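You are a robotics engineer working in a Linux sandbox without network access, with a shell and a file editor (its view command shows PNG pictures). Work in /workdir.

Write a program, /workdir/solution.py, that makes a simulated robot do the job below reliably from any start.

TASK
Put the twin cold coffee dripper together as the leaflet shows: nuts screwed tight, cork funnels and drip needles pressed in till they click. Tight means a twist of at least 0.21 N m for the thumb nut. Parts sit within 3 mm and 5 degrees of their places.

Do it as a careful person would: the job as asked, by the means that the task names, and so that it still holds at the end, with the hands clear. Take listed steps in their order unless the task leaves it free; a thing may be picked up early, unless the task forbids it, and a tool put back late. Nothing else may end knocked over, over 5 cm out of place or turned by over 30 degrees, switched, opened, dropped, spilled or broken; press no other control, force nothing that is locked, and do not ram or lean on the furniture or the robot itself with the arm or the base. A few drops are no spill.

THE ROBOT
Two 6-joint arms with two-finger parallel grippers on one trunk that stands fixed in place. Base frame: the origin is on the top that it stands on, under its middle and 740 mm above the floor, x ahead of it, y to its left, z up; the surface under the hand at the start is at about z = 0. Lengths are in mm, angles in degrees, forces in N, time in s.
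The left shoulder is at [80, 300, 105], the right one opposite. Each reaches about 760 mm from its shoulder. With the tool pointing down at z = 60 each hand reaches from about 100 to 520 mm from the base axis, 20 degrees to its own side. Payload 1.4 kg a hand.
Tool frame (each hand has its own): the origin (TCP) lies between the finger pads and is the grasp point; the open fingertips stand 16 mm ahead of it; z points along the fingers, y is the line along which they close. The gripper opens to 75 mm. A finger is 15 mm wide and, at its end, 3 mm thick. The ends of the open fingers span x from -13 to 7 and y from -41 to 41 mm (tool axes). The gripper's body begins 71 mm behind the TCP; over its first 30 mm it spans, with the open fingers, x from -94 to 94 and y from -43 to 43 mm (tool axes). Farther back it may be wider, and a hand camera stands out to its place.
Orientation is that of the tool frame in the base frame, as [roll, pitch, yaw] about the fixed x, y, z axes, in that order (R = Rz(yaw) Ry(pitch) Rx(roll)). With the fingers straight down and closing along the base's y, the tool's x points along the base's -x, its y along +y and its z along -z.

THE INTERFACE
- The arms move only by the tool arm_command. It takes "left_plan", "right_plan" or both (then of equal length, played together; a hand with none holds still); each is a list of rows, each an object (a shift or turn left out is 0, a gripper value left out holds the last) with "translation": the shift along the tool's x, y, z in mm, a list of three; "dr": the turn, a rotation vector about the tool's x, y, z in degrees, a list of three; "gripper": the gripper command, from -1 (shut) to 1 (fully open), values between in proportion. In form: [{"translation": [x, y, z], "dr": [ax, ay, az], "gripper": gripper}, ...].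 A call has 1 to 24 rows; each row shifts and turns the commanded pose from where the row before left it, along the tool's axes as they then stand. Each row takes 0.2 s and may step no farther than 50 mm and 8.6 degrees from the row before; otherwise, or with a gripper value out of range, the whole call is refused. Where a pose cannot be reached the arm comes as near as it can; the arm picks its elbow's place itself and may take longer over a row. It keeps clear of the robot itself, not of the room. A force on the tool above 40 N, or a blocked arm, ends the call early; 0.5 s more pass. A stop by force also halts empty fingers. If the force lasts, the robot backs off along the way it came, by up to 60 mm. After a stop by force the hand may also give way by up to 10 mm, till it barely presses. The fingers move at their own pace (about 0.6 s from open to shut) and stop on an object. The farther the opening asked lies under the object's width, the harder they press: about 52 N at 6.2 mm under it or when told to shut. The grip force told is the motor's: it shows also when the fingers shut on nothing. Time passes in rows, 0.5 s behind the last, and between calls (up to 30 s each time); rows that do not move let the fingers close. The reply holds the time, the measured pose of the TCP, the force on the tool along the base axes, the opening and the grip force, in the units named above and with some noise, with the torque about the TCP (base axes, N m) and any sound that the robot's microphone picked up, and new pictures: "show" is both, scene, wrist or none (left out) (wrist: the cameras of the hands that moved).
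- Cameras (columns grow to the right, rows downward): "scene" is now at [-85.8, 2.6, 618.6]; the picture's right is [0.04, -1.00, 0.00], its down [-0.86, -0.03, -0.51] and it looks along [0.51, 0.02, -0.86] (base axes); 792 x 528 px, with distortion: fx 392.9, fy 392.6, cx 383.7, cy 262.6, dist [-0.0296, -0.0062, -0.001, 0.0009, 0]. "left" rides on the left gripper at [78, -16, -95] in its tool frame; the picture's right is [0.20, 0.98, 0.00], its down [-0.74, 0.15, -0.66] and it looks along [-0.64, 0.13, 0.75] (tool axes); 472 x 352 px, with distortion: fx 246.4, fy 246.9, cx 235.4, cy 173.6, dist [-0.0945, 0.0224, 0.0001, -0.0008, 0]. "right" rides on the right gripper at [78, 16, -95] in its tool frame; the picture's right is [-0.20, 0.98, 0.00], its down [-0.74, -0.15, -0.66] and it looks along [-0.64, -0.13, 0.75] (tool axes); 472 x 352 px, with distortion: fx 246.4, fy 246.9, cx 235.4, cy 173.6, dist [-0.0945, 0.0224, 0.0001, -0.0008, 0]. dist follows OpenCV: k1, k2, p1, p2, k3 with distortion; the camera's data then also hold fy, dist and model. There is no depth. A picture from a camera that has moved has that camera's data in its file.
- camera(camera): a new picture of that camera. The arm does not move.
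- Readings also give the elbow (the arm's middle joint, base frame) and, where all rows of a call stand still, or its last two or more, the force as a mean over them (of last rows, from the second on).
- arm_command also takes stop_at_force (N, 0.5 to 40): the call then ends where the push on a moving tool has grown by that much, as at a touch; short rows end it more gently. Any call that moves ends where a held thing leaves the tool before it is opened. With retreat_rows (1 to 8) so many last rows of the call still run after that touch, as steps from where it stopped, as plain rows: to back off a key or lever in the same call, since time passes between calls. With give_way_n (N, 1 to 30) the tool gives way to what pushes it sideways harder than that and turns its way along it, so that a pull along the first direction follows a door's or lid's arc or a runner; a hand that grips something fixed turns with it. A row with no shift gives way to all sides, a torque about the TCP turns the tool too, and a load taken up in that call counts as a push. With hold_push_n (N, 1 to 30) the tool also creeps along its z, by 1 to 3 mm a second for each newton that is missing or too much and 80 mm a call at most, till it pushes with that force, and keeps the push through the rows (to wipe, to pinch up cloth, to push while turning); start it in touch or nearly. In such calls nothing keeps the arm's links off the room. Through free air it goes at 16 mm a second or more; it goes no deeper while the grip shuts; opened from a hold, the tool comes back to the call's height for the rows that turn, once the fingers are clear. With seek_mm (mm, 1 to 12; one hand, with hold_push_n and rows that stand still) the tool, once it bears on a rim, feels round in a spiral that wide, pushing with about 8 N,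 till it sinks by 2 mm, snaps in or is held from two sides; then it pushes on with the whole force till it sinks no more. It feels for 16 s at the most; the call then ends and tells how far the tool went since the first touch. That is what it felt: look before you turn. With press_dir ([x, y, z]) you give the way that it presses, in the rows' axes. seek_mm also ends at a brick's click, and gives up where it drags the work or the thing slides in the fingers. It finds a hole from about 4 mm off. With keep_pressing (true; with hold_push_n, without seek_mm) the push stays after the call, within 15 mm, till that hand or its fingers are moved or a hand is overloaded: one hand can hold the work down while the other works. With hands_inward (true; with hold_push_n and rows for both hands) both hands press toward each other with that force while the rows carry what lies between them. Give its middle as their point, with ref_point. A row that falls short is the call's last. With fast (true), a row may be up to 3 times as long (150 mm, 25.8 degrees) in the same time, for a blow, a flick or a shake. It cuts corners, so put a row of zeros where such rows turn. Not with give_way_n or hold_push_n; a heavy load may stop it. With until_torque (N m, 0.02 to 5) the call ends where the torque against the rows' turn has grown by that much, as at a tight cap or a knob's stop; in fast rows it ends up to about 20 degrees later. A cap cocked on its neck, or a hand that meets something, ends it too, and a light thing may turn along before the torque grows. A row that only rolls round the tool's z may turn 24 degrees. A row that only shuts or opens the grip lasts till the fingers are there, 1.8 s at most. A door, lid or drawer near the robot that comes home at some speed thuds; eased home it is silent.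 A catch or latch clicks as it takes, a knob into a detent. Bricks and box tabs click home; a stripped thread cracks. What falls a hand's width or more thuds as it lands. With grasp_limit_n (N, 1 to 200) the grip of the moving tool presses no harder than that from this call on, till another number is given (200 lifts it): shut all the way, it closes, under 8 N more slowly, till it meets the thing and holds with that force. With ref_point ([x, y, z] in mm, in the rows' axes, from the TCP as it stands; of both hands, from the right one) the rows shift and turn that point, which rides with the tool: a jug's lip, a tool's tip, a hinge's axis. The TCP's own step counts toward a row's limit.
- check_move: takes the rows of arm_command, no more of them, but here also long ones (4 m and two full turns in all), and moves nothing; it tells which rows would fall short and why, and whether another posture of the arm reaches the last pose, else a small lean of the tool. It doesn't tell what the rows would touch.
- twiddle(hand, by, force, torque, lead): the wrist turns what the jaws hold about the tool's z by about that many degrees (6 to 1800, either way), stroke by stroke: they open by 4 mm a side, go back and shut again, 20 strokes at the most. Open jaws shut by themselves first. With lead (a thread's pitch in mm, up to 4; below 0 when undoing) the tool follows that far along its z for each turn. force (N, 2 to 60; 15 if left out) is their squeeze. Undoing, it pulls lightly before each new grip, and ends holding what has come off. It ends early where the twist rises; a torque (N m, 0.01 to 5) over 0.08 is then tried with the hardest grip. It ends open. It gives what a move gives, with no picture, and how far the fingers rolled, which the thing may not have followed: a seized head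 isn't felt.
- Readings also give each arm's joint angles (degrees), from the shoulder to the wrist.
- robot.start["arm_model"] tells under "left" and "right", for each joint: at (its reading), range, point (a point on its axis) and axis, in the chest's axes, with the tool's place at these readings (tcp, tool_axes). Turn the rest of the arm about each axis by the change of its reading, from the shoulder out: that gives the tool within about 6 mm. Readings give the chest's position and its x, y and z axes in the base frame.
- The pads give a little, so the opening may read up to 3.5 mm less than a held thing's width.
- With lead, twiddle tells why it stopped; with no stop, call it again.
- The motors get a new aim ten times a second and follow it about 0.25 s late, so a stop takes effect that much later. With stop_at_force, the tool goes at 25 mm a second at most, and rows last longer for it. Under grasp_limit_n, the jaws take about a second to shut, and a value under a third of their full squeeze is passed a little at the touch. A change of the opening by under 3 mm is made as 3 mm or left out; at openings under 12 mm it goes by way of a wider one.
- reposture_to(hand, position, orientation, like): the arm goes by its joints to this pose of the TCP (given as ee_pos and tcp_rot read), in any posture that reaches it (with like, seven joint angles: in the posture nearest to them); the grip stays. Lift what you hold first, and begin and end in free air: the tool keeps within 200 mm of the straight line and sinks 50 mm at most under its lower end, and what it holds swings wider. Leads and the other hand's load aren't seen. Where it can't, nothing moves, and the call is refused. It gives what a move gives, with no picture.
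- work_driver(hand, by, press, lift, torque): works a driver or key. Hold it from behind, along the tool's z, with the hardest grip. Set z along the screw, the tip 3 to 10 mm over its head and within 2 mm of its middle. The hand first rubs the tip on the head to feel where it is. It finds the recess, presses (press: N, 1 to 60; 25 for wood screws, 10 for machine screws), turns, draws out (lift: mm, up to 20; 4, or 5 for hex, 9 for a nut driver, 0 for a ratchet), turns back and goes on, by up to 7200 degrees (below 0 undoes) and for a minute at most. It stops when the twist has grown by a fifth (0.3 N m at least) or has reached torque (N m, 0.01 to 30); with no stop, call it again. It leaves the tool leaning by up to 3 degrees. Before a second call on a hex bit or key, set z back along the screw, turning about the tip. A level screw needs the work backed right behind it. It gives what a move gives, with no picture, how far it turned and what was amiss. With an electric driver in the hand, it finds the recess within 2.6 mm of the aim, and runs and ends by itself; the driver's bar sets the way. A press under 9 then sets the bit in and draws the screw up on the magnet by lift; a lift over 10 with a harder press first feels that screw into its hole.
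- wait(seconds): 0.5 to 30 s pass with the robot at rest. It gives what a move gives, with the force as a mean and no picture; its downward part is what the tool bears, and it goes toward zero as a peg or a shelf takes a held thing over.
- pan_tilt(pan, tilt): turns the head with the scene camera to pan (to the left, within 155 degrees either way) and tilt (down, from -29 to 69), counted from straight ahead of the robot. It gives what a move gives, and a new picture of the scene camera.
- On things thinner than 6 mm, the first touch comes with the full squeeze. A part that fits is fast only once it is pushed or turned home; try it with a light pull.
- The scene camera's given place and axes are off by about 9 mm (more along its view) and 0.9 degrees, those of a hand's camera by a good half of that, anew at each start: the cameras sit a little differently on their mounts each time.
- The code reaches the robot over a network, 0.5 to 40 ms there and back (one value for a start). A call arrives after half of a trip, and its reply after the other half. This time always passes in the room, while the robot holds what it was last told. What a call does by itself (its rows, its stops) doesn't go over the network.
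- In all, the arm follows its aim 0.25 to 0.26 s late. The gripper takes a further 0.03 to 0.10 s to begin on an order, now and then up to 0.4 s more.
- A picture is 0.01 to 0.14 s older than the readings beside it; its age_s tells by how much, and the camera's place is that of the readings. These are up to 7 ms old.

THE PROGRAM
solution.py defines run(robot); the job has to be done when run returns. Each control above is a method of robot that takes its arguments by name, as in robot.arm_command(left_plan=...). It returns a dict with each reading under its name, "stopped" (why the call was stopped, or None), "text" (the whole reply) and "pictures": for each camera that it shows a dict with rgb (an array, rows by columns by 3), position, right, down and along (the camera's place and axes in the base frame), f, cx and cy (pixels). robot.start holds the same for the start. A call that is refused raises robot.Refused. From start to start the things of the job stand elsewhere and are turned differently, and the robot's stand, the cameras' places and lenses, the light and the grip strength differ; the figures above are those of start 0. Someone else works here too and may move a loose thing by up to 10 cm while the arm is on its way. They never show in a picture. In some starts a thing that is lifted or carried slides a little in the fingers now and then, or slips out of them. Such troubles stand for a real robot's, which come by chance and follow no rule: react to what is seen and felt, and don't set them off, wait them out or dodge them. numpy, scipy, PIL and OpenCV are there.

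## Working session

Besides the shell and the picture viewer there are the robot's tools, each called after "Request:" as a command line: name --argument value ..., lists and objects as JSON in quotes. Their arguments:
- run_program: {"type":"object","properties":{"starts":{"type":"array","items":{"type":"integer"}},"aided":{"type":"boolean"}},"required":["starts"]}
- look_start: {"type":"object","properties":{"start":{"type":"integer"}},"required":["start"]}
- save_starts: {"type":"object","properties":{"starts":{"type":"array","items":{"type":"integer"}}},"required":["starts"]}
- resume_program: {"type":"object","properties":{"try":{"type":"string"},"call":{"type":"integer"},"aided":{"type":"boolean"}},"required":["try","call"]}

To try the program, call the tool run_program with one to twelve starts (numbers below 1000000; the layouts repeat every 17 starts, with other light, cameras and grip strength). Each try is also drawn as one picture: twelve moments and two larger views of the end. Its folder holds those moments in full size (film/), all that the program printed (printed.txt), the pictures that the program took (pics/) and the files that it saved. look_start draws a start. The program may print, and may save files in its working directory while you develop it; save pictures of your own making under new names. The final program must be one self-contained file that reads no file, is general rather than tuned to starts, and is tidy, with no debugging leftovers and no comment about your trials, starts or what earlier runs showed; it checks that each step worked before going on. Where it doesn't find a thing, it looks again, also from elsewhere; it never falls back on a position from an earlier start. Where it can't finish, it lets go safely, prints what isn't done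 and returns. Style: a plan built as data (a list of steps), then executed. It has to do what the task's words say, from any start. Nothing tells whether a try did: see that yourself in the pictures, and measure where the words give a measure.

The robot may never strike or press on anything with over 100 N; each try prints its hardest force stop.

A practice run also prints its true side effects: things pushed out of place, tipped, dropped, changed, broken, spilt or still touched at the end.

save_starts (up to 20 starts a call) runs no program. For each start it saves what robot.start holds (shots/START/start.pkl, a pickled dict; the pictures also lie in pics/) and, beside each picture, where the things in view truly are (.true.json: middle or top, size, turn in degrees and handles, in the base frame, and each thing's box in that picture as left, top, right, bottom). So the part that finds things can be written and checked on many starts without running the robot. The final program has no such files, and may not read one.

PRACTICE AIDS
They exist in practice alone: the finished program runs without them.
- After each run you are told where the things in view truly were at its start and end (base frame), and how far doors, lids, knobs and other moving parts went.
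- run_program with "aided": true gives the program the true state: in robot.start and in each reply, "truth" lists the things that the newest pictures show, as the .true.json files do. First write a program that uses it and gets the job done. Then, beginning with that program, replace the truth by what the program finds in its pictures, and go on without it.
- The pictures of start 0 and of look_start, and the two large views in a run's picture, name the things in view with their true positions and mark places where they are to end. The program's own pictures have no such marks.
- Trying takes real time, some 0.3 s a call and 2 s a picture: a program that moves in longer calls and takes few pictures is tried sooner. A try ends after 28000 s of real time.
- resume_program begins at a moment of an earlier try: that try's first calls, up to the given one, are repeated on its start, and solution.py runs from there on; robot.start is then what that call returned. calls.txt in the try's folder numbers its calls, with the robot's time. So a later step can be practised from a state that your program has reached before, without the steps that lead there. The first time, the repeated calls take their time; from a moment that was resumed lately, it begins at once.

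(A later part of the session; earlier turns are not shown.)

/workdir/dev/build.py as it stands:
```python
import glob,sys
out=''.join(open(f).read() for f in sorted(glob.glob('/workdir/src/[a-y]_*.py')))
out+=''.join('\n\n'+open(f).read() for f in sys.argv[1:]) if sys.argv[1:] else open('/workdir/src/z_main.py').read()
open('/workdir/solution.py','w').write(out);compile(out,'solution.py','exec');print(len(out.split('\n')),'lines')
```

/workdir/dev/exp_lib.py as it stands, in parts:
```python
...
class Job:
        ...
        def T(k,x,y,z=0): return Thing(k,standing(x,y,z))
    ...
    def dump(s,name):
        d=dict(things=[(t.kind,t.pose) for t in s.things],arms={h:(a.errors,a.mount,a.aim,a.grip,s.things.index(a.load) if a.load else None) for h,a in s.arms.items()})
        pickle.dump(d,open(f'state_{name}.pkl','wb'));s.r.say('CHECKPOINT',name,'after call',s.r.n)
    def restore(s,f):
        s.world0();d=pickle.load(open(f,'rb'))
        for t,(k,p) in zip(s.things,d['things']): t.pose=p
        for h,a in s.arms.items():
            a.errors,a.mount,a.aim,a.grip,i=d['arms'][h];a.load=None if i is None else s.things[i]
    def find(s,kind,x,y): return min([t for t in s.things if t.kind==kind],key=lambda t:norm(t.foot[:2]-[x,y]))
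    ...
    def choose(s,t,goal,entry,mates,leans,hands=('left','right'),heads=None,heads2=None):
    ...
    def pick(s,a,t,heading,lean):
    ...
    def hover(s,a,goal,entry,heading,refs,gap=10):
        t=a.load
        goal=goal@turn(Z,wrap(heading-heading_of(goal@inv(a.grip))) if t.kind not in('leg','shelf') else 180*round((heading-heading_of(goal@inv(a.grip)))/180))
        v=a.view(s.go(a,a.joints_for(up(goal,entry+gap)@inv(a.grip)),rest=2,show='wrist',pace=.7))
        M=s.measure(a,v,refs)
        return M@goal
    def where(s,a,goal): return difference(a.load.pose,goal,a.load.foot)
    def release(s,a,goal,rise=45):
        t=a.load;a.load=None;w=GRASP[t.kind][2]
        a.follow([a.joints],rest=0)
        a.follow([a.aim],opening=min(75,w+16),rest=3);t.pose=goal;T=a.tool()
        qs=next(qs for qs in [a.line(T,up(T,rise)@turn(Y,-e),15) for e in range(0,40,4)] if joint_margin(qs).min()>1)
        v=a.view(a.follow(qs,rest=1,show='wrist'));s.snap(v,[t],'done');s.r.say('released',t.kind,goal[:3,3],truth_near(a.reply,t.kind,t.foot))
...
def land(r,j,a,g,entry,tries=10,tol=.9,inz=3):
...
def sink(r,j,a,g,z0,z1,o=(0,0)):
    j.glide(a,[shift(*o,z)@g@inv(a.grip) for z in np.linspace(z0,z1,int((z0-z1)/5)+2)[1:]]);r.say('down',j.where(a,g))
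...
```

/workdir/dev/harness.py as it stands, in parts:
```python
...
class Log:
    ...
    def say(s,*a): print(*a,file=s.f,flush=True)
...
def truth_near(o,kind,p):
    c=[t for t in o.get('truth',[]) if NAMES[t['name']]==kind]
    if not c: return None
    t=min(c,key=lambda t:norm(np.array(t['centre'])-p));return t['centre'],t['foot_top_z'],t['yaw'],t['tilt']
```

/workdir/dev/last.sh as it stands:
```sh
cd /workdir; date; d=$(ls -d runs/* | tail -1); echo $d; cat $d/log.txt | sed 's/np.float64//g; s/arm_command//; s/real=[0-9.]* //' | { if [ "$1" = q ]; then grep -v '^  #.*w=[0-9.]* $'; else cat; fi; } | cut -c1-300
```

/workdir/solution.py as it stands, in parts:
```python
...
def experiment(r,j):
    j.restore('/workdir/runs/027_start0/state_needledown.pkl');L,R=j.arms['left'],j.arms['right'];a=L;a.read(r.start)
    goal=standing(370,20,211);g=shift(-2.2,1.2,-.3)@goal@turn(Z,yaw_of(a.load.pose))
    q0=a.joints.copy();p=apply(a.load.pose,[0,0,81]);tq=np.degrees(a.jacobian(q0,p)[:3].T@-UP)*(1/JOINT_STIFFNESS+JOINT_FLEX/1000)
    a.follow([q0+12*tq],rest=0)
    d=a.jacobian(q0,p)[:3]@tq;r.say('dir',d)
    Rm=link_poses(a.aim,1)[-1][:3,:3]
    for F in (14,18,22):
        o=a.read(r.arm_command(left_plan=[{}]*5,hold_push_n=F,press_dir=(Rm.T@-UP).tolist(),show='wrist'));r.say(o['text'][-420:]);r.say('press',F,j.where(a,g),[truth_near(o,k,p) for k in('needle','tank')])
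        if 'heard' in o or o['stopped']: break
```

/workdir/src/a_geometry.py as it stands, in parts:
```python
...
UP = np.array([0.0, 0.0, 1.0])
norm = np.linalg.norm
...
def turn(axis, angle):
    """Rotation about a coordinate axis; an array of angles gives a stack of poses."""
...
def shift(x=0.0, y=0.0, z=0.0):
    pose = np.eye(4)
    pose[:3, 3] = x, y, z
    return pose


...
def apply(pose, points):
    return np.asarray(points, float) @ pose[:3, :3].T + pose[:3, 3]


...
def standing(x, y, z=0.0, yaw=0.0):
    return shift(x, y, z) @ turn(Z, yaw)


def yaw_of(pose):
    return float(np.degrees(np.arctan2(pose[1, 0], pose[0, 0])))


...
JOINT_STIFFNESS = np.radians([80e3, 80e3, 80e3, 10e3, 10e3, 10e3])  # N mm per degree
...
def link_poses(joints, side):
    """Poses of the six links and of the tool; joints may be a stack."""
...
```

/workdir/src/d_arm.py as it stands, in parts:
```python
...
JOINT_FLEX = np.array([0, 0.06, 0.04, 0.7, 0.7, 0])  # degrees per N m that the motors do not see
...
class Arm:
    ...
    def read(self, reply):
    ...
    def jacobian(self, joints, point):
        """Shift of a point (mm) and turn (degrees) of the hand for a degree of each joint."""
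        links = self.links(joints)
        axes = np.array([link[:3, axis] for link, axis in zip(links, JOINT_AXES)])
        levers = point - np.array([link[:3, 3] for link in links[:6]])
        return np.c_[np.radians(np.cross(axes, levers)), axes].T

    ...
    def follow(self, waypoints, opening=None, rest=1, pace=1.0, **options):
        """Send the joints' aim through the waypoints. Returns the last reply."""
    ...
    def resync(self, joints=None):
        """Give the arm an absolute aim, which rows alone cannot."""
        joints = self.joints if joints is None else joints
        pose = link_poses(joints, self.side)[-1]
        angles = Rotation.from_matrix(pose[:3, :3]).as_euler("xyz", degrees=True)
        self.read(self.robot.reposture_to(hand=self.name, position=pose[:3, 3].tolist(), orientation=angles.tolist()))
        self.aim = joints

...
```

Request:
resume_program --try "027_start0" --call 408 --aided true

```text
start 0: the program ran to its end; ended at 671 s after 3 calls; force stops 0; side effects: cd needle0 is still touched; picture: runs/029_start0/film.png
truly, at the start (base frame, mm): dripper shelf middle [245.0, -30.0, 17.0], turned -90.0 degrees; dripper leg middle [490.0, 20.0, 76.0], turned -90.0 degrees; coffee flask middle [113.0, -52.0, 36.0], turned -65.0 degrees; grounds cup middle [398.0, 277.0, 34.0], turned -13.0 degrees; mesh filter middle [231.0, 335.0, 30.0], turned 12.0 degrees; water tank middle [506.0, 275.0, 48.0], turned -175.0 degrees; tank lid middle [464.0, 172.0, 8.0], turned 104.0 degrees; dripper leg middle [490.0, -80.0, 76.0], turned -90.0 degrees; coffee flask middle [235.0, -333.0, 36.0], turned -85.0 degrees; grounds cup middle [339.0, -254.0, 34.0], turned -24.0 degrees; mesh filter middle [132.0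, -232.0, 30.0], turned -8.0 degrees; water tank middle [653.0, -326.0, 48.0], turned -99.0 degrees; tank lid middle [477.0, -155.0, 8.0], turned -170.0 degrees; cork funnel middle [106.0, 101.0, 8.0], turned 166.0 degrees; thumb nut middle [200.0, 244.0, 8.0], turned -12.0 degrees; drip needle middle [230.0, -217.0, 52.0], turned 90.0 degrees
truly, at the end (base frame, mm): dripper shelf middle [370.0, -31.0, 131.0], turned -89.0 degrees; dripper leg middle [370.0, 85.0, 80.0], turned -90.0 degrees; coffee flask middle [370.0, 19.0, 55.0], turned -95.0 degrees; grounds cup middle [370.0, 19.0, 152.0], turned -133.0 degrees; water tank middle [370.0, 20.0, 226.0], turned 95.0 degrees; tank lid middle [464.0, 172.0, 8.0], turned 104.0 degrees; dripper leg middle [370.0, -145.0, 80.0], turned -90.0 degrees; coffee flask middle [370.0, -81.0, 55.0], turned -26.0 degrees; grounds cup middle [339.0, -254.0, 34.0], turned -24.0 degrees; mesh filter middle [132.0, -232.0, 30.0], turned -8.0 degrees; water tank middle [653.0, -326.0, 48.0], turned -99.0 degrees; cork funnel middle [370.0, 19.0, 92.0], turned -165.0 degrees; thumb nut middle [370.0, 85.0, 144.0], turned -67.0 degrees; drip needle middle [369.0, 21.0, 256.0], turned 121.0 degrees; cork funnel middle [370.0, -81.0, 92.0], turned 58.0 degrees; thumb nut middle [307.0, 231.0, 8.0], turned -82.0 degrees
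```

```bash
cd /workdir && sh dev/last.sh
```

```text
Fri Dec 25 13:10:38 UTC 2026
runs/029_start0
  #1  left t=667.8 rows=3 F=[2.5, -2.0, 10.9] M=[-0.05, -0.27, 0.03] w=10.5 
dir [-2.21  1.9  -7.52]
  #2  left t=669.3 rows=5 F=[-0.8, -1.4, 12.4] M=[-0.07, -0.21, 0.05] w=10.5 
1]
right_mean force: [0.18, -0.02, -0.13]
right_moment: [-0.01, 0.02, -0.03]
right_grip_width: 32.3
right_gripper_force: 0.1
right_joint angles: [-120.3, 9.9, 0.0, 70.0, 69.9, 89.8, 0.0]
right_elbow: [26.9, -357.0, 365.0]
left joints allow a turn about the tool's z of: [120.0, -120.0]
chest position: [-0.1, -0.0, 105.1]
chest axes: [[1.0, 0.0, 0.0002], [0.0, 1.0, 0.0], [-0.0002, 0.0, 1.0]]
head pan, tilt: [2.0, 59.1]
press 14 [-0.93  5.11 -2.49  0.9   0.56  0.17] [([369.0, 21.0, 257.0], [213.0, 301.0], 121.0, 1), ([370.0, 20.0, 226.0], [179.0, 274.0], 95.0, 0)]
  #3  left t=670.9 rows=5 F=[0.3, 0.3, 14.7] M=[0.11, 0.01, 0.05] w=10.5 {'heard': 'snap'}
n force: [0.13, -0.15, 0.17]
right_moment: [-0.03, -0.01, -0.01]
right_grip_width: 32.3
right_gripper_force: 0.0
right_joint angles: [-120.3, 9.9, 0.0, 70.0, 69.9, 89.8, 0.0]
right_elbow: [26.9, -357.0, 365.0]
left joints allow a turn about the tool's z of: [120.0, -120.0]
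chest position: [-0.1, -0.0, 105.1]
chest axes: [[1.0, 0.0, 0.0002], [0.0, 1.0, 0.0], [-0.0002, 0.0, 1.0]]
head pan, tilt: [2.0, 59.1]
heard: snap
press 18 [-0.01  4.31 -4.09  0.15 -0.25  0.2 ] [([369.0, 21.0, 256.0], [212.0, 300.0], 121.0, 2), ([370.0, 20.0, 226.0], [179.0, 274.0], 95.0, 0)]
```

```bash
cd /workdir
cat > dev/e5.py <<'E'
def experiment(r,j):
    j.restore('/workdir/runs/027_start0/state_needledown.pkl');L,R=j.arms['left'],j.arms['right'];a=L;a.read(r.start)
    goal=standing(370,20,211.5);g=shift(-2.2,1.2,-.3)@goal@turn(Z,yaw_of(a.load.pose))
    q0=a.joints.copy();p=apply(a.load.pose,[0,0,81]);tq=np.degrees(a.jacobian(q0,p)[:3].T@-UP)*(1/JOINT_STIFFNESS+JOINT_FLEX/1000)
    for F in (10,14,16,18,20,22):
        o=a.follow([q0+F*tq],rest=1,fast=True,show='wrist');r.say('press',F,j.where(a,g),[truth_near(o,k,p) for k in('needle','tank')])
        if 'heard' in o: break
    o=a.follow([q0+5*tq,q0+tq],rest=1,fast=True,show='wrist');r.say('relaxed',j.where(a,g),[truth_near(o,k,p) for k in('needle','tank')])
    j.release(a,goal);j.dump('needle')
    shelf=j.find('shelf',370,-30);cup=j.find('cup',370,20);tank=j.find('tank',370,20);needle=j.find('needle',370,20)
    t=j.find('lid',464,172);goal=standing(370,20,274-7.5)
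    a,lean,h1,h2=j.choose(t,goal,34,[],[40,45,50],['left'])
    j.pick(a,t,h1,lean);g=j.hover(a,goal,34,h2,[needle,cup,tank]);j.dump('lidhover');a.bias=np.zeros(6)
    o=land(r,j,a,g,34);sink(r,j,a,g,29,12,o);o=land(r,j,a,g,7.5);sink(r,j,a,g,3,-2,o);j.release(a,goal);j.dump('lid')
E
python3 dev/build.py dev/harness.py dev/exp_lib.py dev/e5.py
```

```text
938 lines
```

Request:
resume_program --try "027_start0" --call 408 --aided true

```text
start 0: the program ran to its end; ended at 670 s after 3 calls; force stops 0; side effects: cd needle0 is still touched; picture: runs/030_start0/film.png
truly, at the start (base frame, mm): dripper shelf middle [245.0, -30.0, 17.0], turned -90.0 degrees; dripper leg middle [490.0, 20.0, 76.0], turned -90.0 degrees; coffee flask middle [113.0, -52.0, 36.0], turned -65.0 degrees; grounds cup middle [398.0, 277.0, 34.0], turned -13.0 degrees; mesh filter middle [231.0, 335.0, 30.0], turned 12.0 degrees; water tank middle [506.0, 275.0, 48.0], turned -175.0 degrees; tank lid middle [464.0, 172.0, 8.0], turned 104.0 degrees; dripper leg middle [490.0, -80.0, 76.0], turned -90.0 degrees; coffee flask middle [235.0, -333.0, 36.0], turned -85.0 degrees; grounds cup middle [339.0, -254.0, 34.0], turned -24.0 degrees; mesh filter middle [132.0, -232.0, 30.0], turned -8.0 degrees; water tank middle [653.0, -326.0, 48.0], turned -99.0 degrees; tank lid middle [477.0, -155.0, 8.0], turned -170.0 degrees; cork funnel middle [106.0, 101.0, 8.0], turned 166.0 degrees; thumb nut middle [200.0, 244.0, 8.0], turned -12.0 degrees; drip needle middle [230.0, -217.0, 52.0], turned 90.0 degrees
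truly, at the end (base frame, mm): dripper shelf middle [370.0, -31.0, 131.0], turned -90.0 degrees; dripper leg middle [370.0, 85.0, 80.0], turned -90.0 degrees; coffee flask middle [370.0, 19.0, 55.0], turned -95.0 degrees; grounds cup middle [371.0, 19.0, 152.0], turned -133.0 degrees; mesh filter middle [371.0, 17.0, 170.0], turned -67.0 degrees; water tank middle [377.0, 15.0, 233.0], turned 95.0 degrees; tank lid middle [464.0, 172.0, 8.0], turned 104.0 degrees; dripper leg middle [370.0, -145.0, 80.0], turned -90.0 degrees; coffee flask middle [370.0, -81.0, 55.0], turned -26.0 degrees; grounds cup middle [339.0, -254.0, 34.0], turned -24.0 degrees; mesh filter middle [132.0, -232.0, 30.0], turned -8.0 degrees; water tank middle [653.0, -326.0, 48.0], turned -99.0 degrees; cork funnel middle [370.0, 19.0, 92.0], turned -165.0 degrees; thumb nut middle [370.0, 85.0, 144.0], turned -67.0 degrees; drip needle middle [376.0, 16.0, 263.0], turned 121.0 degrees; cork funnel middle [370.0, -81.0, 92.0], turned 58.0 degrees
CRASH
```

```bash
cd /workdir && sh dev/last.sh q
```

```text
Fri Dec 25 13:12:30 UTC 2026
runs/030_start0
press 10 [-1.24  4.73 -2.07  1.34  1.11  0.17] [([370.0, 20.0, 257.0], [213.0, 301.0], 121.0, 0), ([370.0, 20.0, 226.0], [179.0, 274.0], 95.0, 0)]
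press 14 [-1.6   6.24 -3.55  1.26  1.3   0.14] [([370.0, 21.0, 257.0], [213.0, 301.0], 121.0, 1), ([370.0, 20.0, 226.0], [179.0, 274.0], 95.0, 0)]
  #3  left t=670.4 rows=2 F=[0.0, 1.0, -0.4] M=[-0.07, -0.08, 0.01] w=10.5 {'stopped': 'stopped in row 2 (left hand): the arm was blocked; the commanded pose is now the measured one', 'heard': 'snap', 'stops so far': 1, 'stopped in row 2 (left hand)': 'the arm was blocked; the commanded pose is now 
Traceback (most recent call last):
  File "solution.py", line 870, in run
    try: experiment(r,j)
         ~~~~~~~~~~^^^^^
  File "solution.py", line 929, in experiment
    o=a.follow([q0+F*tq],rest=1,fast=True,show='wrist');r.say('press',F,j.where(a,g),[truth_near(o,k,p) for k in('needle','tank')])
  File "solution.py", line 618, in follow
    raise Trouble(f"the {self.name} arm was stopped: {reply['stopped'] or 'out of reach'}")
<run_path>.Trouble: the left arm was stopped: stopped in row 2 (left hand): the arm was blocked; the commanded pose is now the measured one
```

```bash
cd /workdir && python3 - <<'E'
s=open('/workdir/dev/e5.py').read()
i=s.index("    for F in (10,14");k=s.index("    j.release(a,goal);j.dump('needle')")
s=s[:i]+'''    a.follow([q0+12*tq],rest=0)
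    d=a.jacobian(q0,p)@tq;r.say('dir',d)
    Rm=link_poses(a.aim,1)[-1][:3,:3]
    for F in (19,19,19,22,22):
        o=a.read(r.arm_command(left_plan=[{'dr':(Rm.T@d[3:]*.7).tolist()}]*3,hold_push_n=F,press_dir=(Rm.T@d[:3]/norm(d[:3])).tolist(),show='wrist'));r.say('press',F,j.where(a,g),[truth_near(o,k,p) for k in('needle','tank')])
        if 'heard' in o or o['stopped']: break
    a.resync(q0+1.5*tq);o=r.camera(camera='left');r.say('relaxed',j.where(a,g),[truth_near(o,k,p) for k in('needle','tank')])
'''+s[k:]
open('/workdir/dev/e5.py','w').write(s)
E
python3 dev/build.py dev/harness.py dev/exp_lib.py dev/e5.py
```

```text
941 lines
```

Request:
resume_program --try "027_start0" --call 408 --aided true

```text
start 0: the program ran to its end; ended at 745 s after 54 calls; force stops 0; side effects: cd tank0 is still touched; cd lid0 is still touched; picture: runs/031_start0/film.png
truly, at the start (base frame, mm): dripper shelf middle [245.0, -30.0, 17.0], turned -90.0 degrees; dripper leg middle [490.0, 20.0, 76.0], turned -90.0 degrees; coffee flask middle [113.0, -52.0, 36.0], turned -65.0 degrees; grounds cup middle [398.0, 277.0, 34.0], turned -13.0 degrees; mesh filter middle [231.0, 335.0, 30.0], turned 12.0 degrees; water tank middle [506.0, 275.0, 48.0], turned -175.0 degrees; tank lid middle [464.0, 172.0, 8.0], turned 104.0 degrees; dripper leg middle [490.0, -80.0, 76.0], turned -90.0 degrees; coffee flask middle [235.0, -333.0, 36.0], turned -85.0 degrees; grounds cup middle [339.0, -254.0, 34.0], turned -24.0 degrees; mesh filter middle [132.0, -232.0, 30.0], turned -8.0 degrees; water tank middle [653.0, -326.0, 48.0], turned -99.0 degrees; tank lid middle [477.0, -155.0, 8.0], turned -170.0 degrees; cork funnel middle [106.0, 101.0, 8.0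], turned 166.0 degrees; thumb nut middle [200.0, 244.0, 8.0], turned -12.0 degrees; drip needle middle [230.0, -217.0, 52.0], turned 90.0 degrees
truly, at the end (base frame, mm): dripper shelf middle [370.0, -31.0, 131.0], turned -89.0 degrees; dripper leg middle [370.0, 85.0, 80.0], turned -90.0 degrees; coffee flask middle [370.0, 19.0, 55.0], turned -95.0 degrees; grounds cup middle [371.0, 19.0, 152.0], turned -133.0 degrees; water tank middle [372.0, 19.0, 226.0], turned 95.0 degrees; tank lid middle [372.0, 20.0, 280.0], turned 84.0 degrees; dripper leg middle [370.0, -145.0, 80.0], turned -90.0 degrees; coffee flask middle [370.0, -81.0, 55.0], turned -26.0 degrees; grounds cup middle [339.0, -254.0, 34.0], turned -24.0 degrees; mesh filter middle [132.0, -232.0, 30.0], turned -8.0 degrees; water tank middle [653.0, -326.0, 48.0], turned -99.0 degrees; cork funnel middle [370.0, 19.0, 92.0], turned -165.0 degrees; thumb nut middle [370.0, 85.0, 144.0], turned -67.0 degrees; drip needle middle [372.0, 19.0, 256.0], turned 120.0 degrees; cork funnel middle [370.0, -81.0, 92.0], turned 58.0 degrees; thumb nut middle [307.0, 231.0, 8.0], turned -82.0 degrees
CRASH
```

```bash
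cd /workdir && sh dev/last.sh
```

```text
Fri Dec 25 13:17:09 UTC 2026
runs/031_start0
  #1  left t=667.8 rows=3 F=[2.1, -1.7, 10.5] M=[-0.02, -0.23, 0.04] w=10.5 
dir [-2.21  1.9  -7.52  1.11  1.3   0.  ]
  #2  left t=669.0 rows=3 F=[1.9, -0.6, 16.1] M=[-0.09, -0.2, -0.02] w=10.5 
press 19 [-2.06  5.77 -3.21  1.77  1.53  0.25] [([370.0, 20.0, 257.0], [213.0, 301.0], 121.0, 0), ([370.0, 20.0, 226.0], [179.0, 274.0], 95.0, 0)]
  #3  left t=670.2 rows=3 F=[-0.7, -0.9, 16.0] M=[-0.13, -0.36, 0.05] w=10.5 {'heard': 'snap'}
press 19 [-1.33  6.27 -5.9   2.33  2.1   0.23] [([371.0, 20.0, 256.0], [212.0, 300.0], 121.0, 0), ([370.0, 20.0, 226.0], [179.0, 274.0], 95.0, 0)]
  #4 reposture_to left t=671.0 rows=0 F=[2.6, -2.6, 5.0] M=[0.1, 0.04, 0.0] w=10.5 
  #5 camera left t=None rows=0 F=None M=None w=None {'taken': ''}
relaxed [ 1.1  -0.65 -0.37  0.38  0.85  0.06] [([372.0, 19.0, 256.0], [212.0, 300.0], 121.0, 0), ([372.0, 19.0, 227.0], [179.0, 274.0], 95.0, 0)]
  #6  left t=671.8 rows=1 F=[1.2, -0.8, 3.4] M=[0.07, 0.1, 0.02] w=10.5 
  #7  left t=673.4 rows=4 F=[1.4, -0.8, 0.5] M=[0.02, 0.01, 0.02] w=28.6 
  #8  left t=674.7 rows=4 F=[-2.8, 1.5, -3.5] M=[-0.01, -0.04, 0.03] w=28.6 
released needle [370.   20.  211.5] ([372.0, 19.0, 256.0], [212.0, 300.0], 121.0, 0)
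CHECKPOINT needle after call 8
choice ((50.01505726413424), 'left', 45, [((27.62290186352207), (-20.0), (49.6), array([ 3.5, 16. , 27.8])), ((32.89215540061217), (-40.0), (10.8), array([ 7. , 19.3, 32.4]))])
route 5 0.6
  #9  left t=681.2 rows=24 F=[-3.2, 0.1, 0.7] M=[0.0, -0.02, 0.0] w=75.0 
  #10  left t=682.2 rows=2 F=[1.9, -1.3, 2.5] M=[0.04, 0.06, -0.03] w=75.0 
look lid [ 0.57 -0.45 -0.97 -0.   -0.    0.  ] [0.31 0.12 0.18 0.   0.   0.  ] (0.7729468599033816, 207) [464.57 171.55  -0.97] ([464.0, 172.0, 8.0], [0.0, 16.0], 104.0, 0)
  #11  left t=683.4 rows=3 F=[0.8, 0.0, 1.6] M=[0.05, 0.07, 0.0] w=75.0 
  #12  left t=684.1 rows=1 F=[-0.6, -0.2, 1.5] M=[0.08, -0.01, 0.01] w=75.0 
settle [[2.9, 0.1, 6.6], [0.6, 0.2, -1.9]] rot [-0.1   0.15  0.06] bias [-0.09  0.3   0.92 -1.06 -0.02 -0.17]
  #13  left t=685.9 rows=5 F=[-0.4, -0.5, 2.5] M=[0.03, 0.12, -0.03] w=54.6 
gripped 54.6 52.2
  #14  left t=687.0 rows=3 F=[0.5, 1.1, -2.3] M=[-0.01, -0.03, -0.03] w=54.6 
route 6 0.3
  #15  left t=692.7 rows=24 F=[1.3, 1.5, -2.6] M=[0.0, 0.06, -0.08] w=54.6 
  #16  left t=696.0 rows=14 F=[-1.7, 0.9, -1.1] M=[0.01, 0.05, 0.09] w=54.6 
inhand [-0.26  0.05  0.34 -0.09  0.44  0.1 ] [0.33 0.18 0.43 0.39 0.19 0.39] (0.7011494252873564, 174) centre [368.    22.65 314.68] tilt 0.8 ([370.0, 20.0, 316.0], [308.0, 325.0], 84.0, 0)
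refs [ 0.82  0.55 -0.77 -0.2   0.18  0.  ] [0.41 0.31 0.24 0.26 0.28 0.5 ] [[0.64, 42.0], [0.0, 0.0], [0.52, 159.0]]
CHECKPOINT lidhover after call 16
  #17  left t=697.5 rows=4 F=[3.3, -1.5, 2.9] M=[0.01, 0.04, 0.03] w=54.6 
  aim [ 0.75 -0.43 -4.8 ] [0.6  0.49 0.14]
  #18  left t=698.9 rows=4 F=[2.4, -2.1, 2.3] M=[0.06, 0.01, 0.04] w=54.6 
  aim [ 1.1   0.01 -1.47] [0.32 0.47 0.13]
  #19  left t=700.2 rows=4 F=[2.5, -1.6, 3.2] M=[-0.01, 0.05, 0.01] w=54.6 
  aim [-0.86  0.49 -0.43] [ 0.08  0.16 -0.17]
  #20  left t=701.5 rows=4 F=[4.2, -2.9, 5.4] M=[0.05, 0.04, -0.02] w=54.6 
  aim [-1.41  0.41 -0.1 ] [ 0.02  0.08 -0.27]
  #21  left t=702.9 rows=4 F=[1.1, -1.0, 0.8] M=[-0.01, 0.0, 0.02] w=54.6 
  aim [ 1.11 -0.47  0.  ] [-0.23 -0.11 -0.04]
  #22  left t=704.0 rows=3 F=[2.3, -2.1, 4.7] M=[0.02, 0.03, -0.03] w=54.6 
peck 0 [0. 0.] [-0.83 -0.32 30.28 -0.25 -0.13 -0.14]
  #23  left t=705.4 rows=4 F=[1.8, -1.2, 2.8] M=[0.05, -0.01, -0.03] w=54.6 
down [-0.36  0.56 12.45 -0.16 -0.02 -0.04]
  #24  left t=706.7 rows=4 F=[2.4, -1.3, 2.7] M=[0.03, 0.01, -0.02] w=54.6 
  aim [-0.88  0.91 -3.98] [ 0.39  0.55 -0.07]
  #25  left t=708.1 rows=4 F=[1.9, -1.4, 0.7] M=[0.04, 0.02, 0.06] w=54.6 
  aim [ 0.21  0.11 -3.38] [0.32 0.48 0.03]
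  #26  left t=709.4 rows=4 F=[1.1, -1.4, 2.7] M=[0.03, -0.01, 0.07] w=54.6 
  aim [-0.11  0.4   3.5 ] [-0.1  -0.05  0.03]
  #27  left t=710.8 rows=4 F=[3.1, -1.7, 1.9] M=[0.06, 0.02, 0.0] w=54.6 
  aim [-0.62 -0.41 -1.61] [ 0.15  0.25 -0.17]
  #28  left t=711.9 rows=3 F=[2.4, -1.3, 3.6] M=[0.0, 0.0, -0.02] w=54.6 
peck 0 [0. 0.] [ 0.32 -1.53  6.24 -0.56 -0.73 -0.1 ]
  #29  left t=713.3 rows=4 F=[1.7, -0.7, 2.0] M=[0.05, 0.03, 0.01] w=54.6 
  aim [-1.59  0.13  2.34] [-0.24 -0.34 -0.1 ]
  #30  left t=714.6 rows=4 F=[0.9, -0.9, 0.7] M=[0.05, 0.02, -0.05] w=54.6 
  aim [ 0.12 -0.06  2.22] [-0.17 -0.26  0.  ]
  #31  left t=715.8 rows=3 F=[3.5, -2.2, 5.6] M=[0.09, 0.02, 0.02] w=54.6 
peck 1 [-0.81  0.74] [ 0.64 -0.5   6.14 -0.56 -0.74 -0.  ]
  #32  left t=717.1 rows=4 F=[2.1, -1.7, 2.9] M=[0.04, 0.04, 0.01] w=54.6 
  aim [ 0.27  0.85 -2.58] [0.19 0.2  0.  ]
  #33  left t=718.5 rows=4 F=[1.2, -1.4, 2.9] M=[0.08, 0.05, -0.01] w=54.6 
  aim [ 0.22  0.56 -0.88] [ 0.26  0.28 -0.1 ]
  #34  left t=719.6 rows=3 F=[2.2, -1.4, 3.4] M=[0.04, 0.01, -0.01] w=54.6 
peck 2 [ 0.14 -1.55] [ 2.11 -2.41  6.66 -0.56 -0.73 -0.  ]
  #35  left t=721.0 rows=4 F=[1.1, -0.8, 1.1] M=[0.07, 0.0, 0.02] w=54.6 
  aim [ 0.01 -0.83  0.68] [-0.1  -0.06  0.13]
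  #36  left t=722.1 rows=3 F=[2.2, -3.0, 4.0] M=[0.02, 0.01, 0.03] w=54.6 
peck 3 [1.16 1.51] [ 3.14 -1.07  6.45 -0.61 -0.69  0.13]
  #37  left t=723.5 rows=4 F=[4.4, -1.4, 3.9] M=[0.05, 0.09, -0.02] w=54.6 
  aim [1.01 0.61 0.65] [-0.23 -0.22 -0.17]
  #38  left t=724.8 rows=4 F=[1.6, -1.2, 2.3] M=[0.06, 0.03, -0.05] w=54.6 
  aim [-0.15 -0.23 -1.32] [-0.    0.09  0.03]
  #39  left t=726.0 rows=3 F=[1.8, -1.7, 3.9] M=[0.06, 0.02, -0.03] w=54.6 
peck 4 [-2.17 -0.38] [-0.26 -2.    6.13 -0.47 -0.7   0.17]
  #40  left t=727.3 rows=4 F=[-1.1, -0.4, -1.0] M=[0.0, -0.01, -0.04] w=54.6 
  aim [-1.27 -0.46 -2.02] [0.29 0.24 0.27]
  #41  left t=728.7 rows=4 F=[1.8, -1.5, 2.6] M=[0.04, 0.01, 0.05] w=54.6 
  aim [-0.41 -0.36 -0.61] [0.13 0.13 0.1 ]
  #42  left t=729.8 rows=3 F=[2.2, -1.3, 2.2] M=[0.0, 0.01, 0.01] w=54.6 
peck 5 [ 2.08 -1.32] [ 3.29 -3.29  7.12 -0.5  -0.65  0.1 ]
  #43  left t=731.2 rows=4 F=[0.8, -2.5, 1.7] M=[0.02, 0.02, 0.05] w=54.6 
  aim [ 0.05 -0.81  1.31] [-0.11 -0.18  0.1 ]
  #44  left t=732.3 rows=3 F=[3.0, -2.5, 4.2] M=[0.03, 0.06, 0.02] w=54.6 
peck 6 [-0.7  2.6] [ 0.36  0.92  6.02 -0.61 -0.69  0.03]
  #45  left t=733.6 rows=4 F=[2.3, -3.0, 3.7] M=[0.06, 0.09, 0.02] w=54.6 
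  aim [0.16 3.22 4.68] [-0.47 -0.52 -0.07]
  #46  left t=735.0 rows=4 F=[0.9, -0.3, 1.6] M=[0.03, 0.07, -0.06] w=54.6 
  aim [ 0.85 -0.24  0.17] [ 0.19  0.09 -0.23]
  #47  left t=736.1 rows=3 F=[3.3, -0.4, 5.2] M=[0.02, 0.02, -0.01] w=54.6 
peck 7 [-1.34 -2.58] [ 1.57 -4.76  6.67 -0.45 -0.82 -0.16]
  #48  left t=737.5 rows=4 F=[1.3, -2.2, 2.6] M=[0.03, 0.01, 0.0] w=54.6 
  aim [-1.87 -2.45 -0.31] [ 0.19  0.09 -0.03]
  #49  left t=738.8 rows=4 F=[1.9, -2.8, 3.5] M=[0.02, 0.08, 0.01] w=54.6 
  aim [ 0.7  -2.17 -4.32] [0.28 0.52 0.06]
  #50  left t=740.2 rows=4 F=[4.3, -4.1, 3.8] M=[-0.02, 0.09, 0.02] w=54.6 
  aim [-0.12 -0.72 -1.22] [-0.02  0.26  0.09]
  #51  left t=741.3 rows=3 F=[2.8, -3.0, 6.9] M=[0.03, 0.1, 0.04] w=54.6 
peck 8 [2.92 1.07] [ 3.92 -0.52  6.5  -0.81 -0.52 -0.06]
  #52  left t=742.7 rows=4 F=[2.3, -1.3, 1.4] M=[0.04, 0.04, -0.03] w=54.6 
  aim [ 1.5  -0.23  0.75] [-0.45 -0.17 -0.28]
  #53  left t=744.0 rows=4 F=[3.0, -1.5, 2.5] M=[0.02, 0.03, -0.07] w=54.6 
  aim [ 0.63 -0.13 -0.29] [-0.11 -0.06 -0.07]
  #54  left t=745.2 rows=3 F=[2.7, -2.0, 3.8] M=[0.04, 0.04, -0.02] w=54.6 
peck 9 [-3.05  1.26] [-1.86  0.65  6.03 -0.28 -0.59  0.14]
Traceback (most recent call last):
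  File "solution.py", line 870, in run
    try: experiment(r,j)
         ~~~~~~~~~~^^^^^
  File "solution.py", line 940, in experiment
    o=land(r,j,a,g,34);sink(r,j,a,g,29,12,o);o=land(r,j,a,g,7.5);sink(r,j,a,g,3,-2,o);j.release(a,goal);j.dump('lid')
                                               ~~~~^^^^^^^^^^^^^
  File "solution.py", line 910, in land
    raise Trouble('not in')
<run_path>.Trouble: not in
```

```bash
cd /workdir && ls src dev && wc -l src/* dev/*.py
```

```text
dev:
ba.py
ba1.py
ba2.py
ba3.py
ba4.py
ba5.py
build.py
cal0.pkl
cal0b.pkl
cal0c.pkl
e1.py
e2.py
e3.py
e4.py
e5.py
e6.py
exp_lib.py
fing.py
harness.py
ik.py
kin.py
last.sh
lib.py
mont.py
plot.py
probe_base.py
probe_lib.py
selfhit.pkl
t1.py
t2.py
t3.py
vis.py

src:
a_geometry.py
b_shapes.py
c_vision.py
d_arm.py
  137 src/a_geometry.py
  148 src/b_shapes.py
  172 src/c_vision.py
  280 src/d_arm.py
  113 dev/ba.py
   10 dev/ba1.py
   20 dev/ba2.py
   26 dev/ba3.py
   28 dev/ba4.py
   28 dev/ba5.py
    4 dev/build.py
   23 dev/e1.py
   14 dev/e2.py
   22 dev/e3.py
   21 dev/e4.py
   17 dev/e5.py
   20 dev/e6.py
  154 dev/exp_lib.py
   60 dev/fing.py
   26 dev/harness.py
   23 dev/ik.py
   28 dev/kin.py
   17 dev/lib.py
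   12 dev/mont.py
   12 dev/plot.py
   23 dev/probe_base.py
   73 dev/probe_lib.py
   30 dev/t1.py
   40 dev/t2.py
   27 dev/t3.py
   40 dev/vis.py
 1648 total
```

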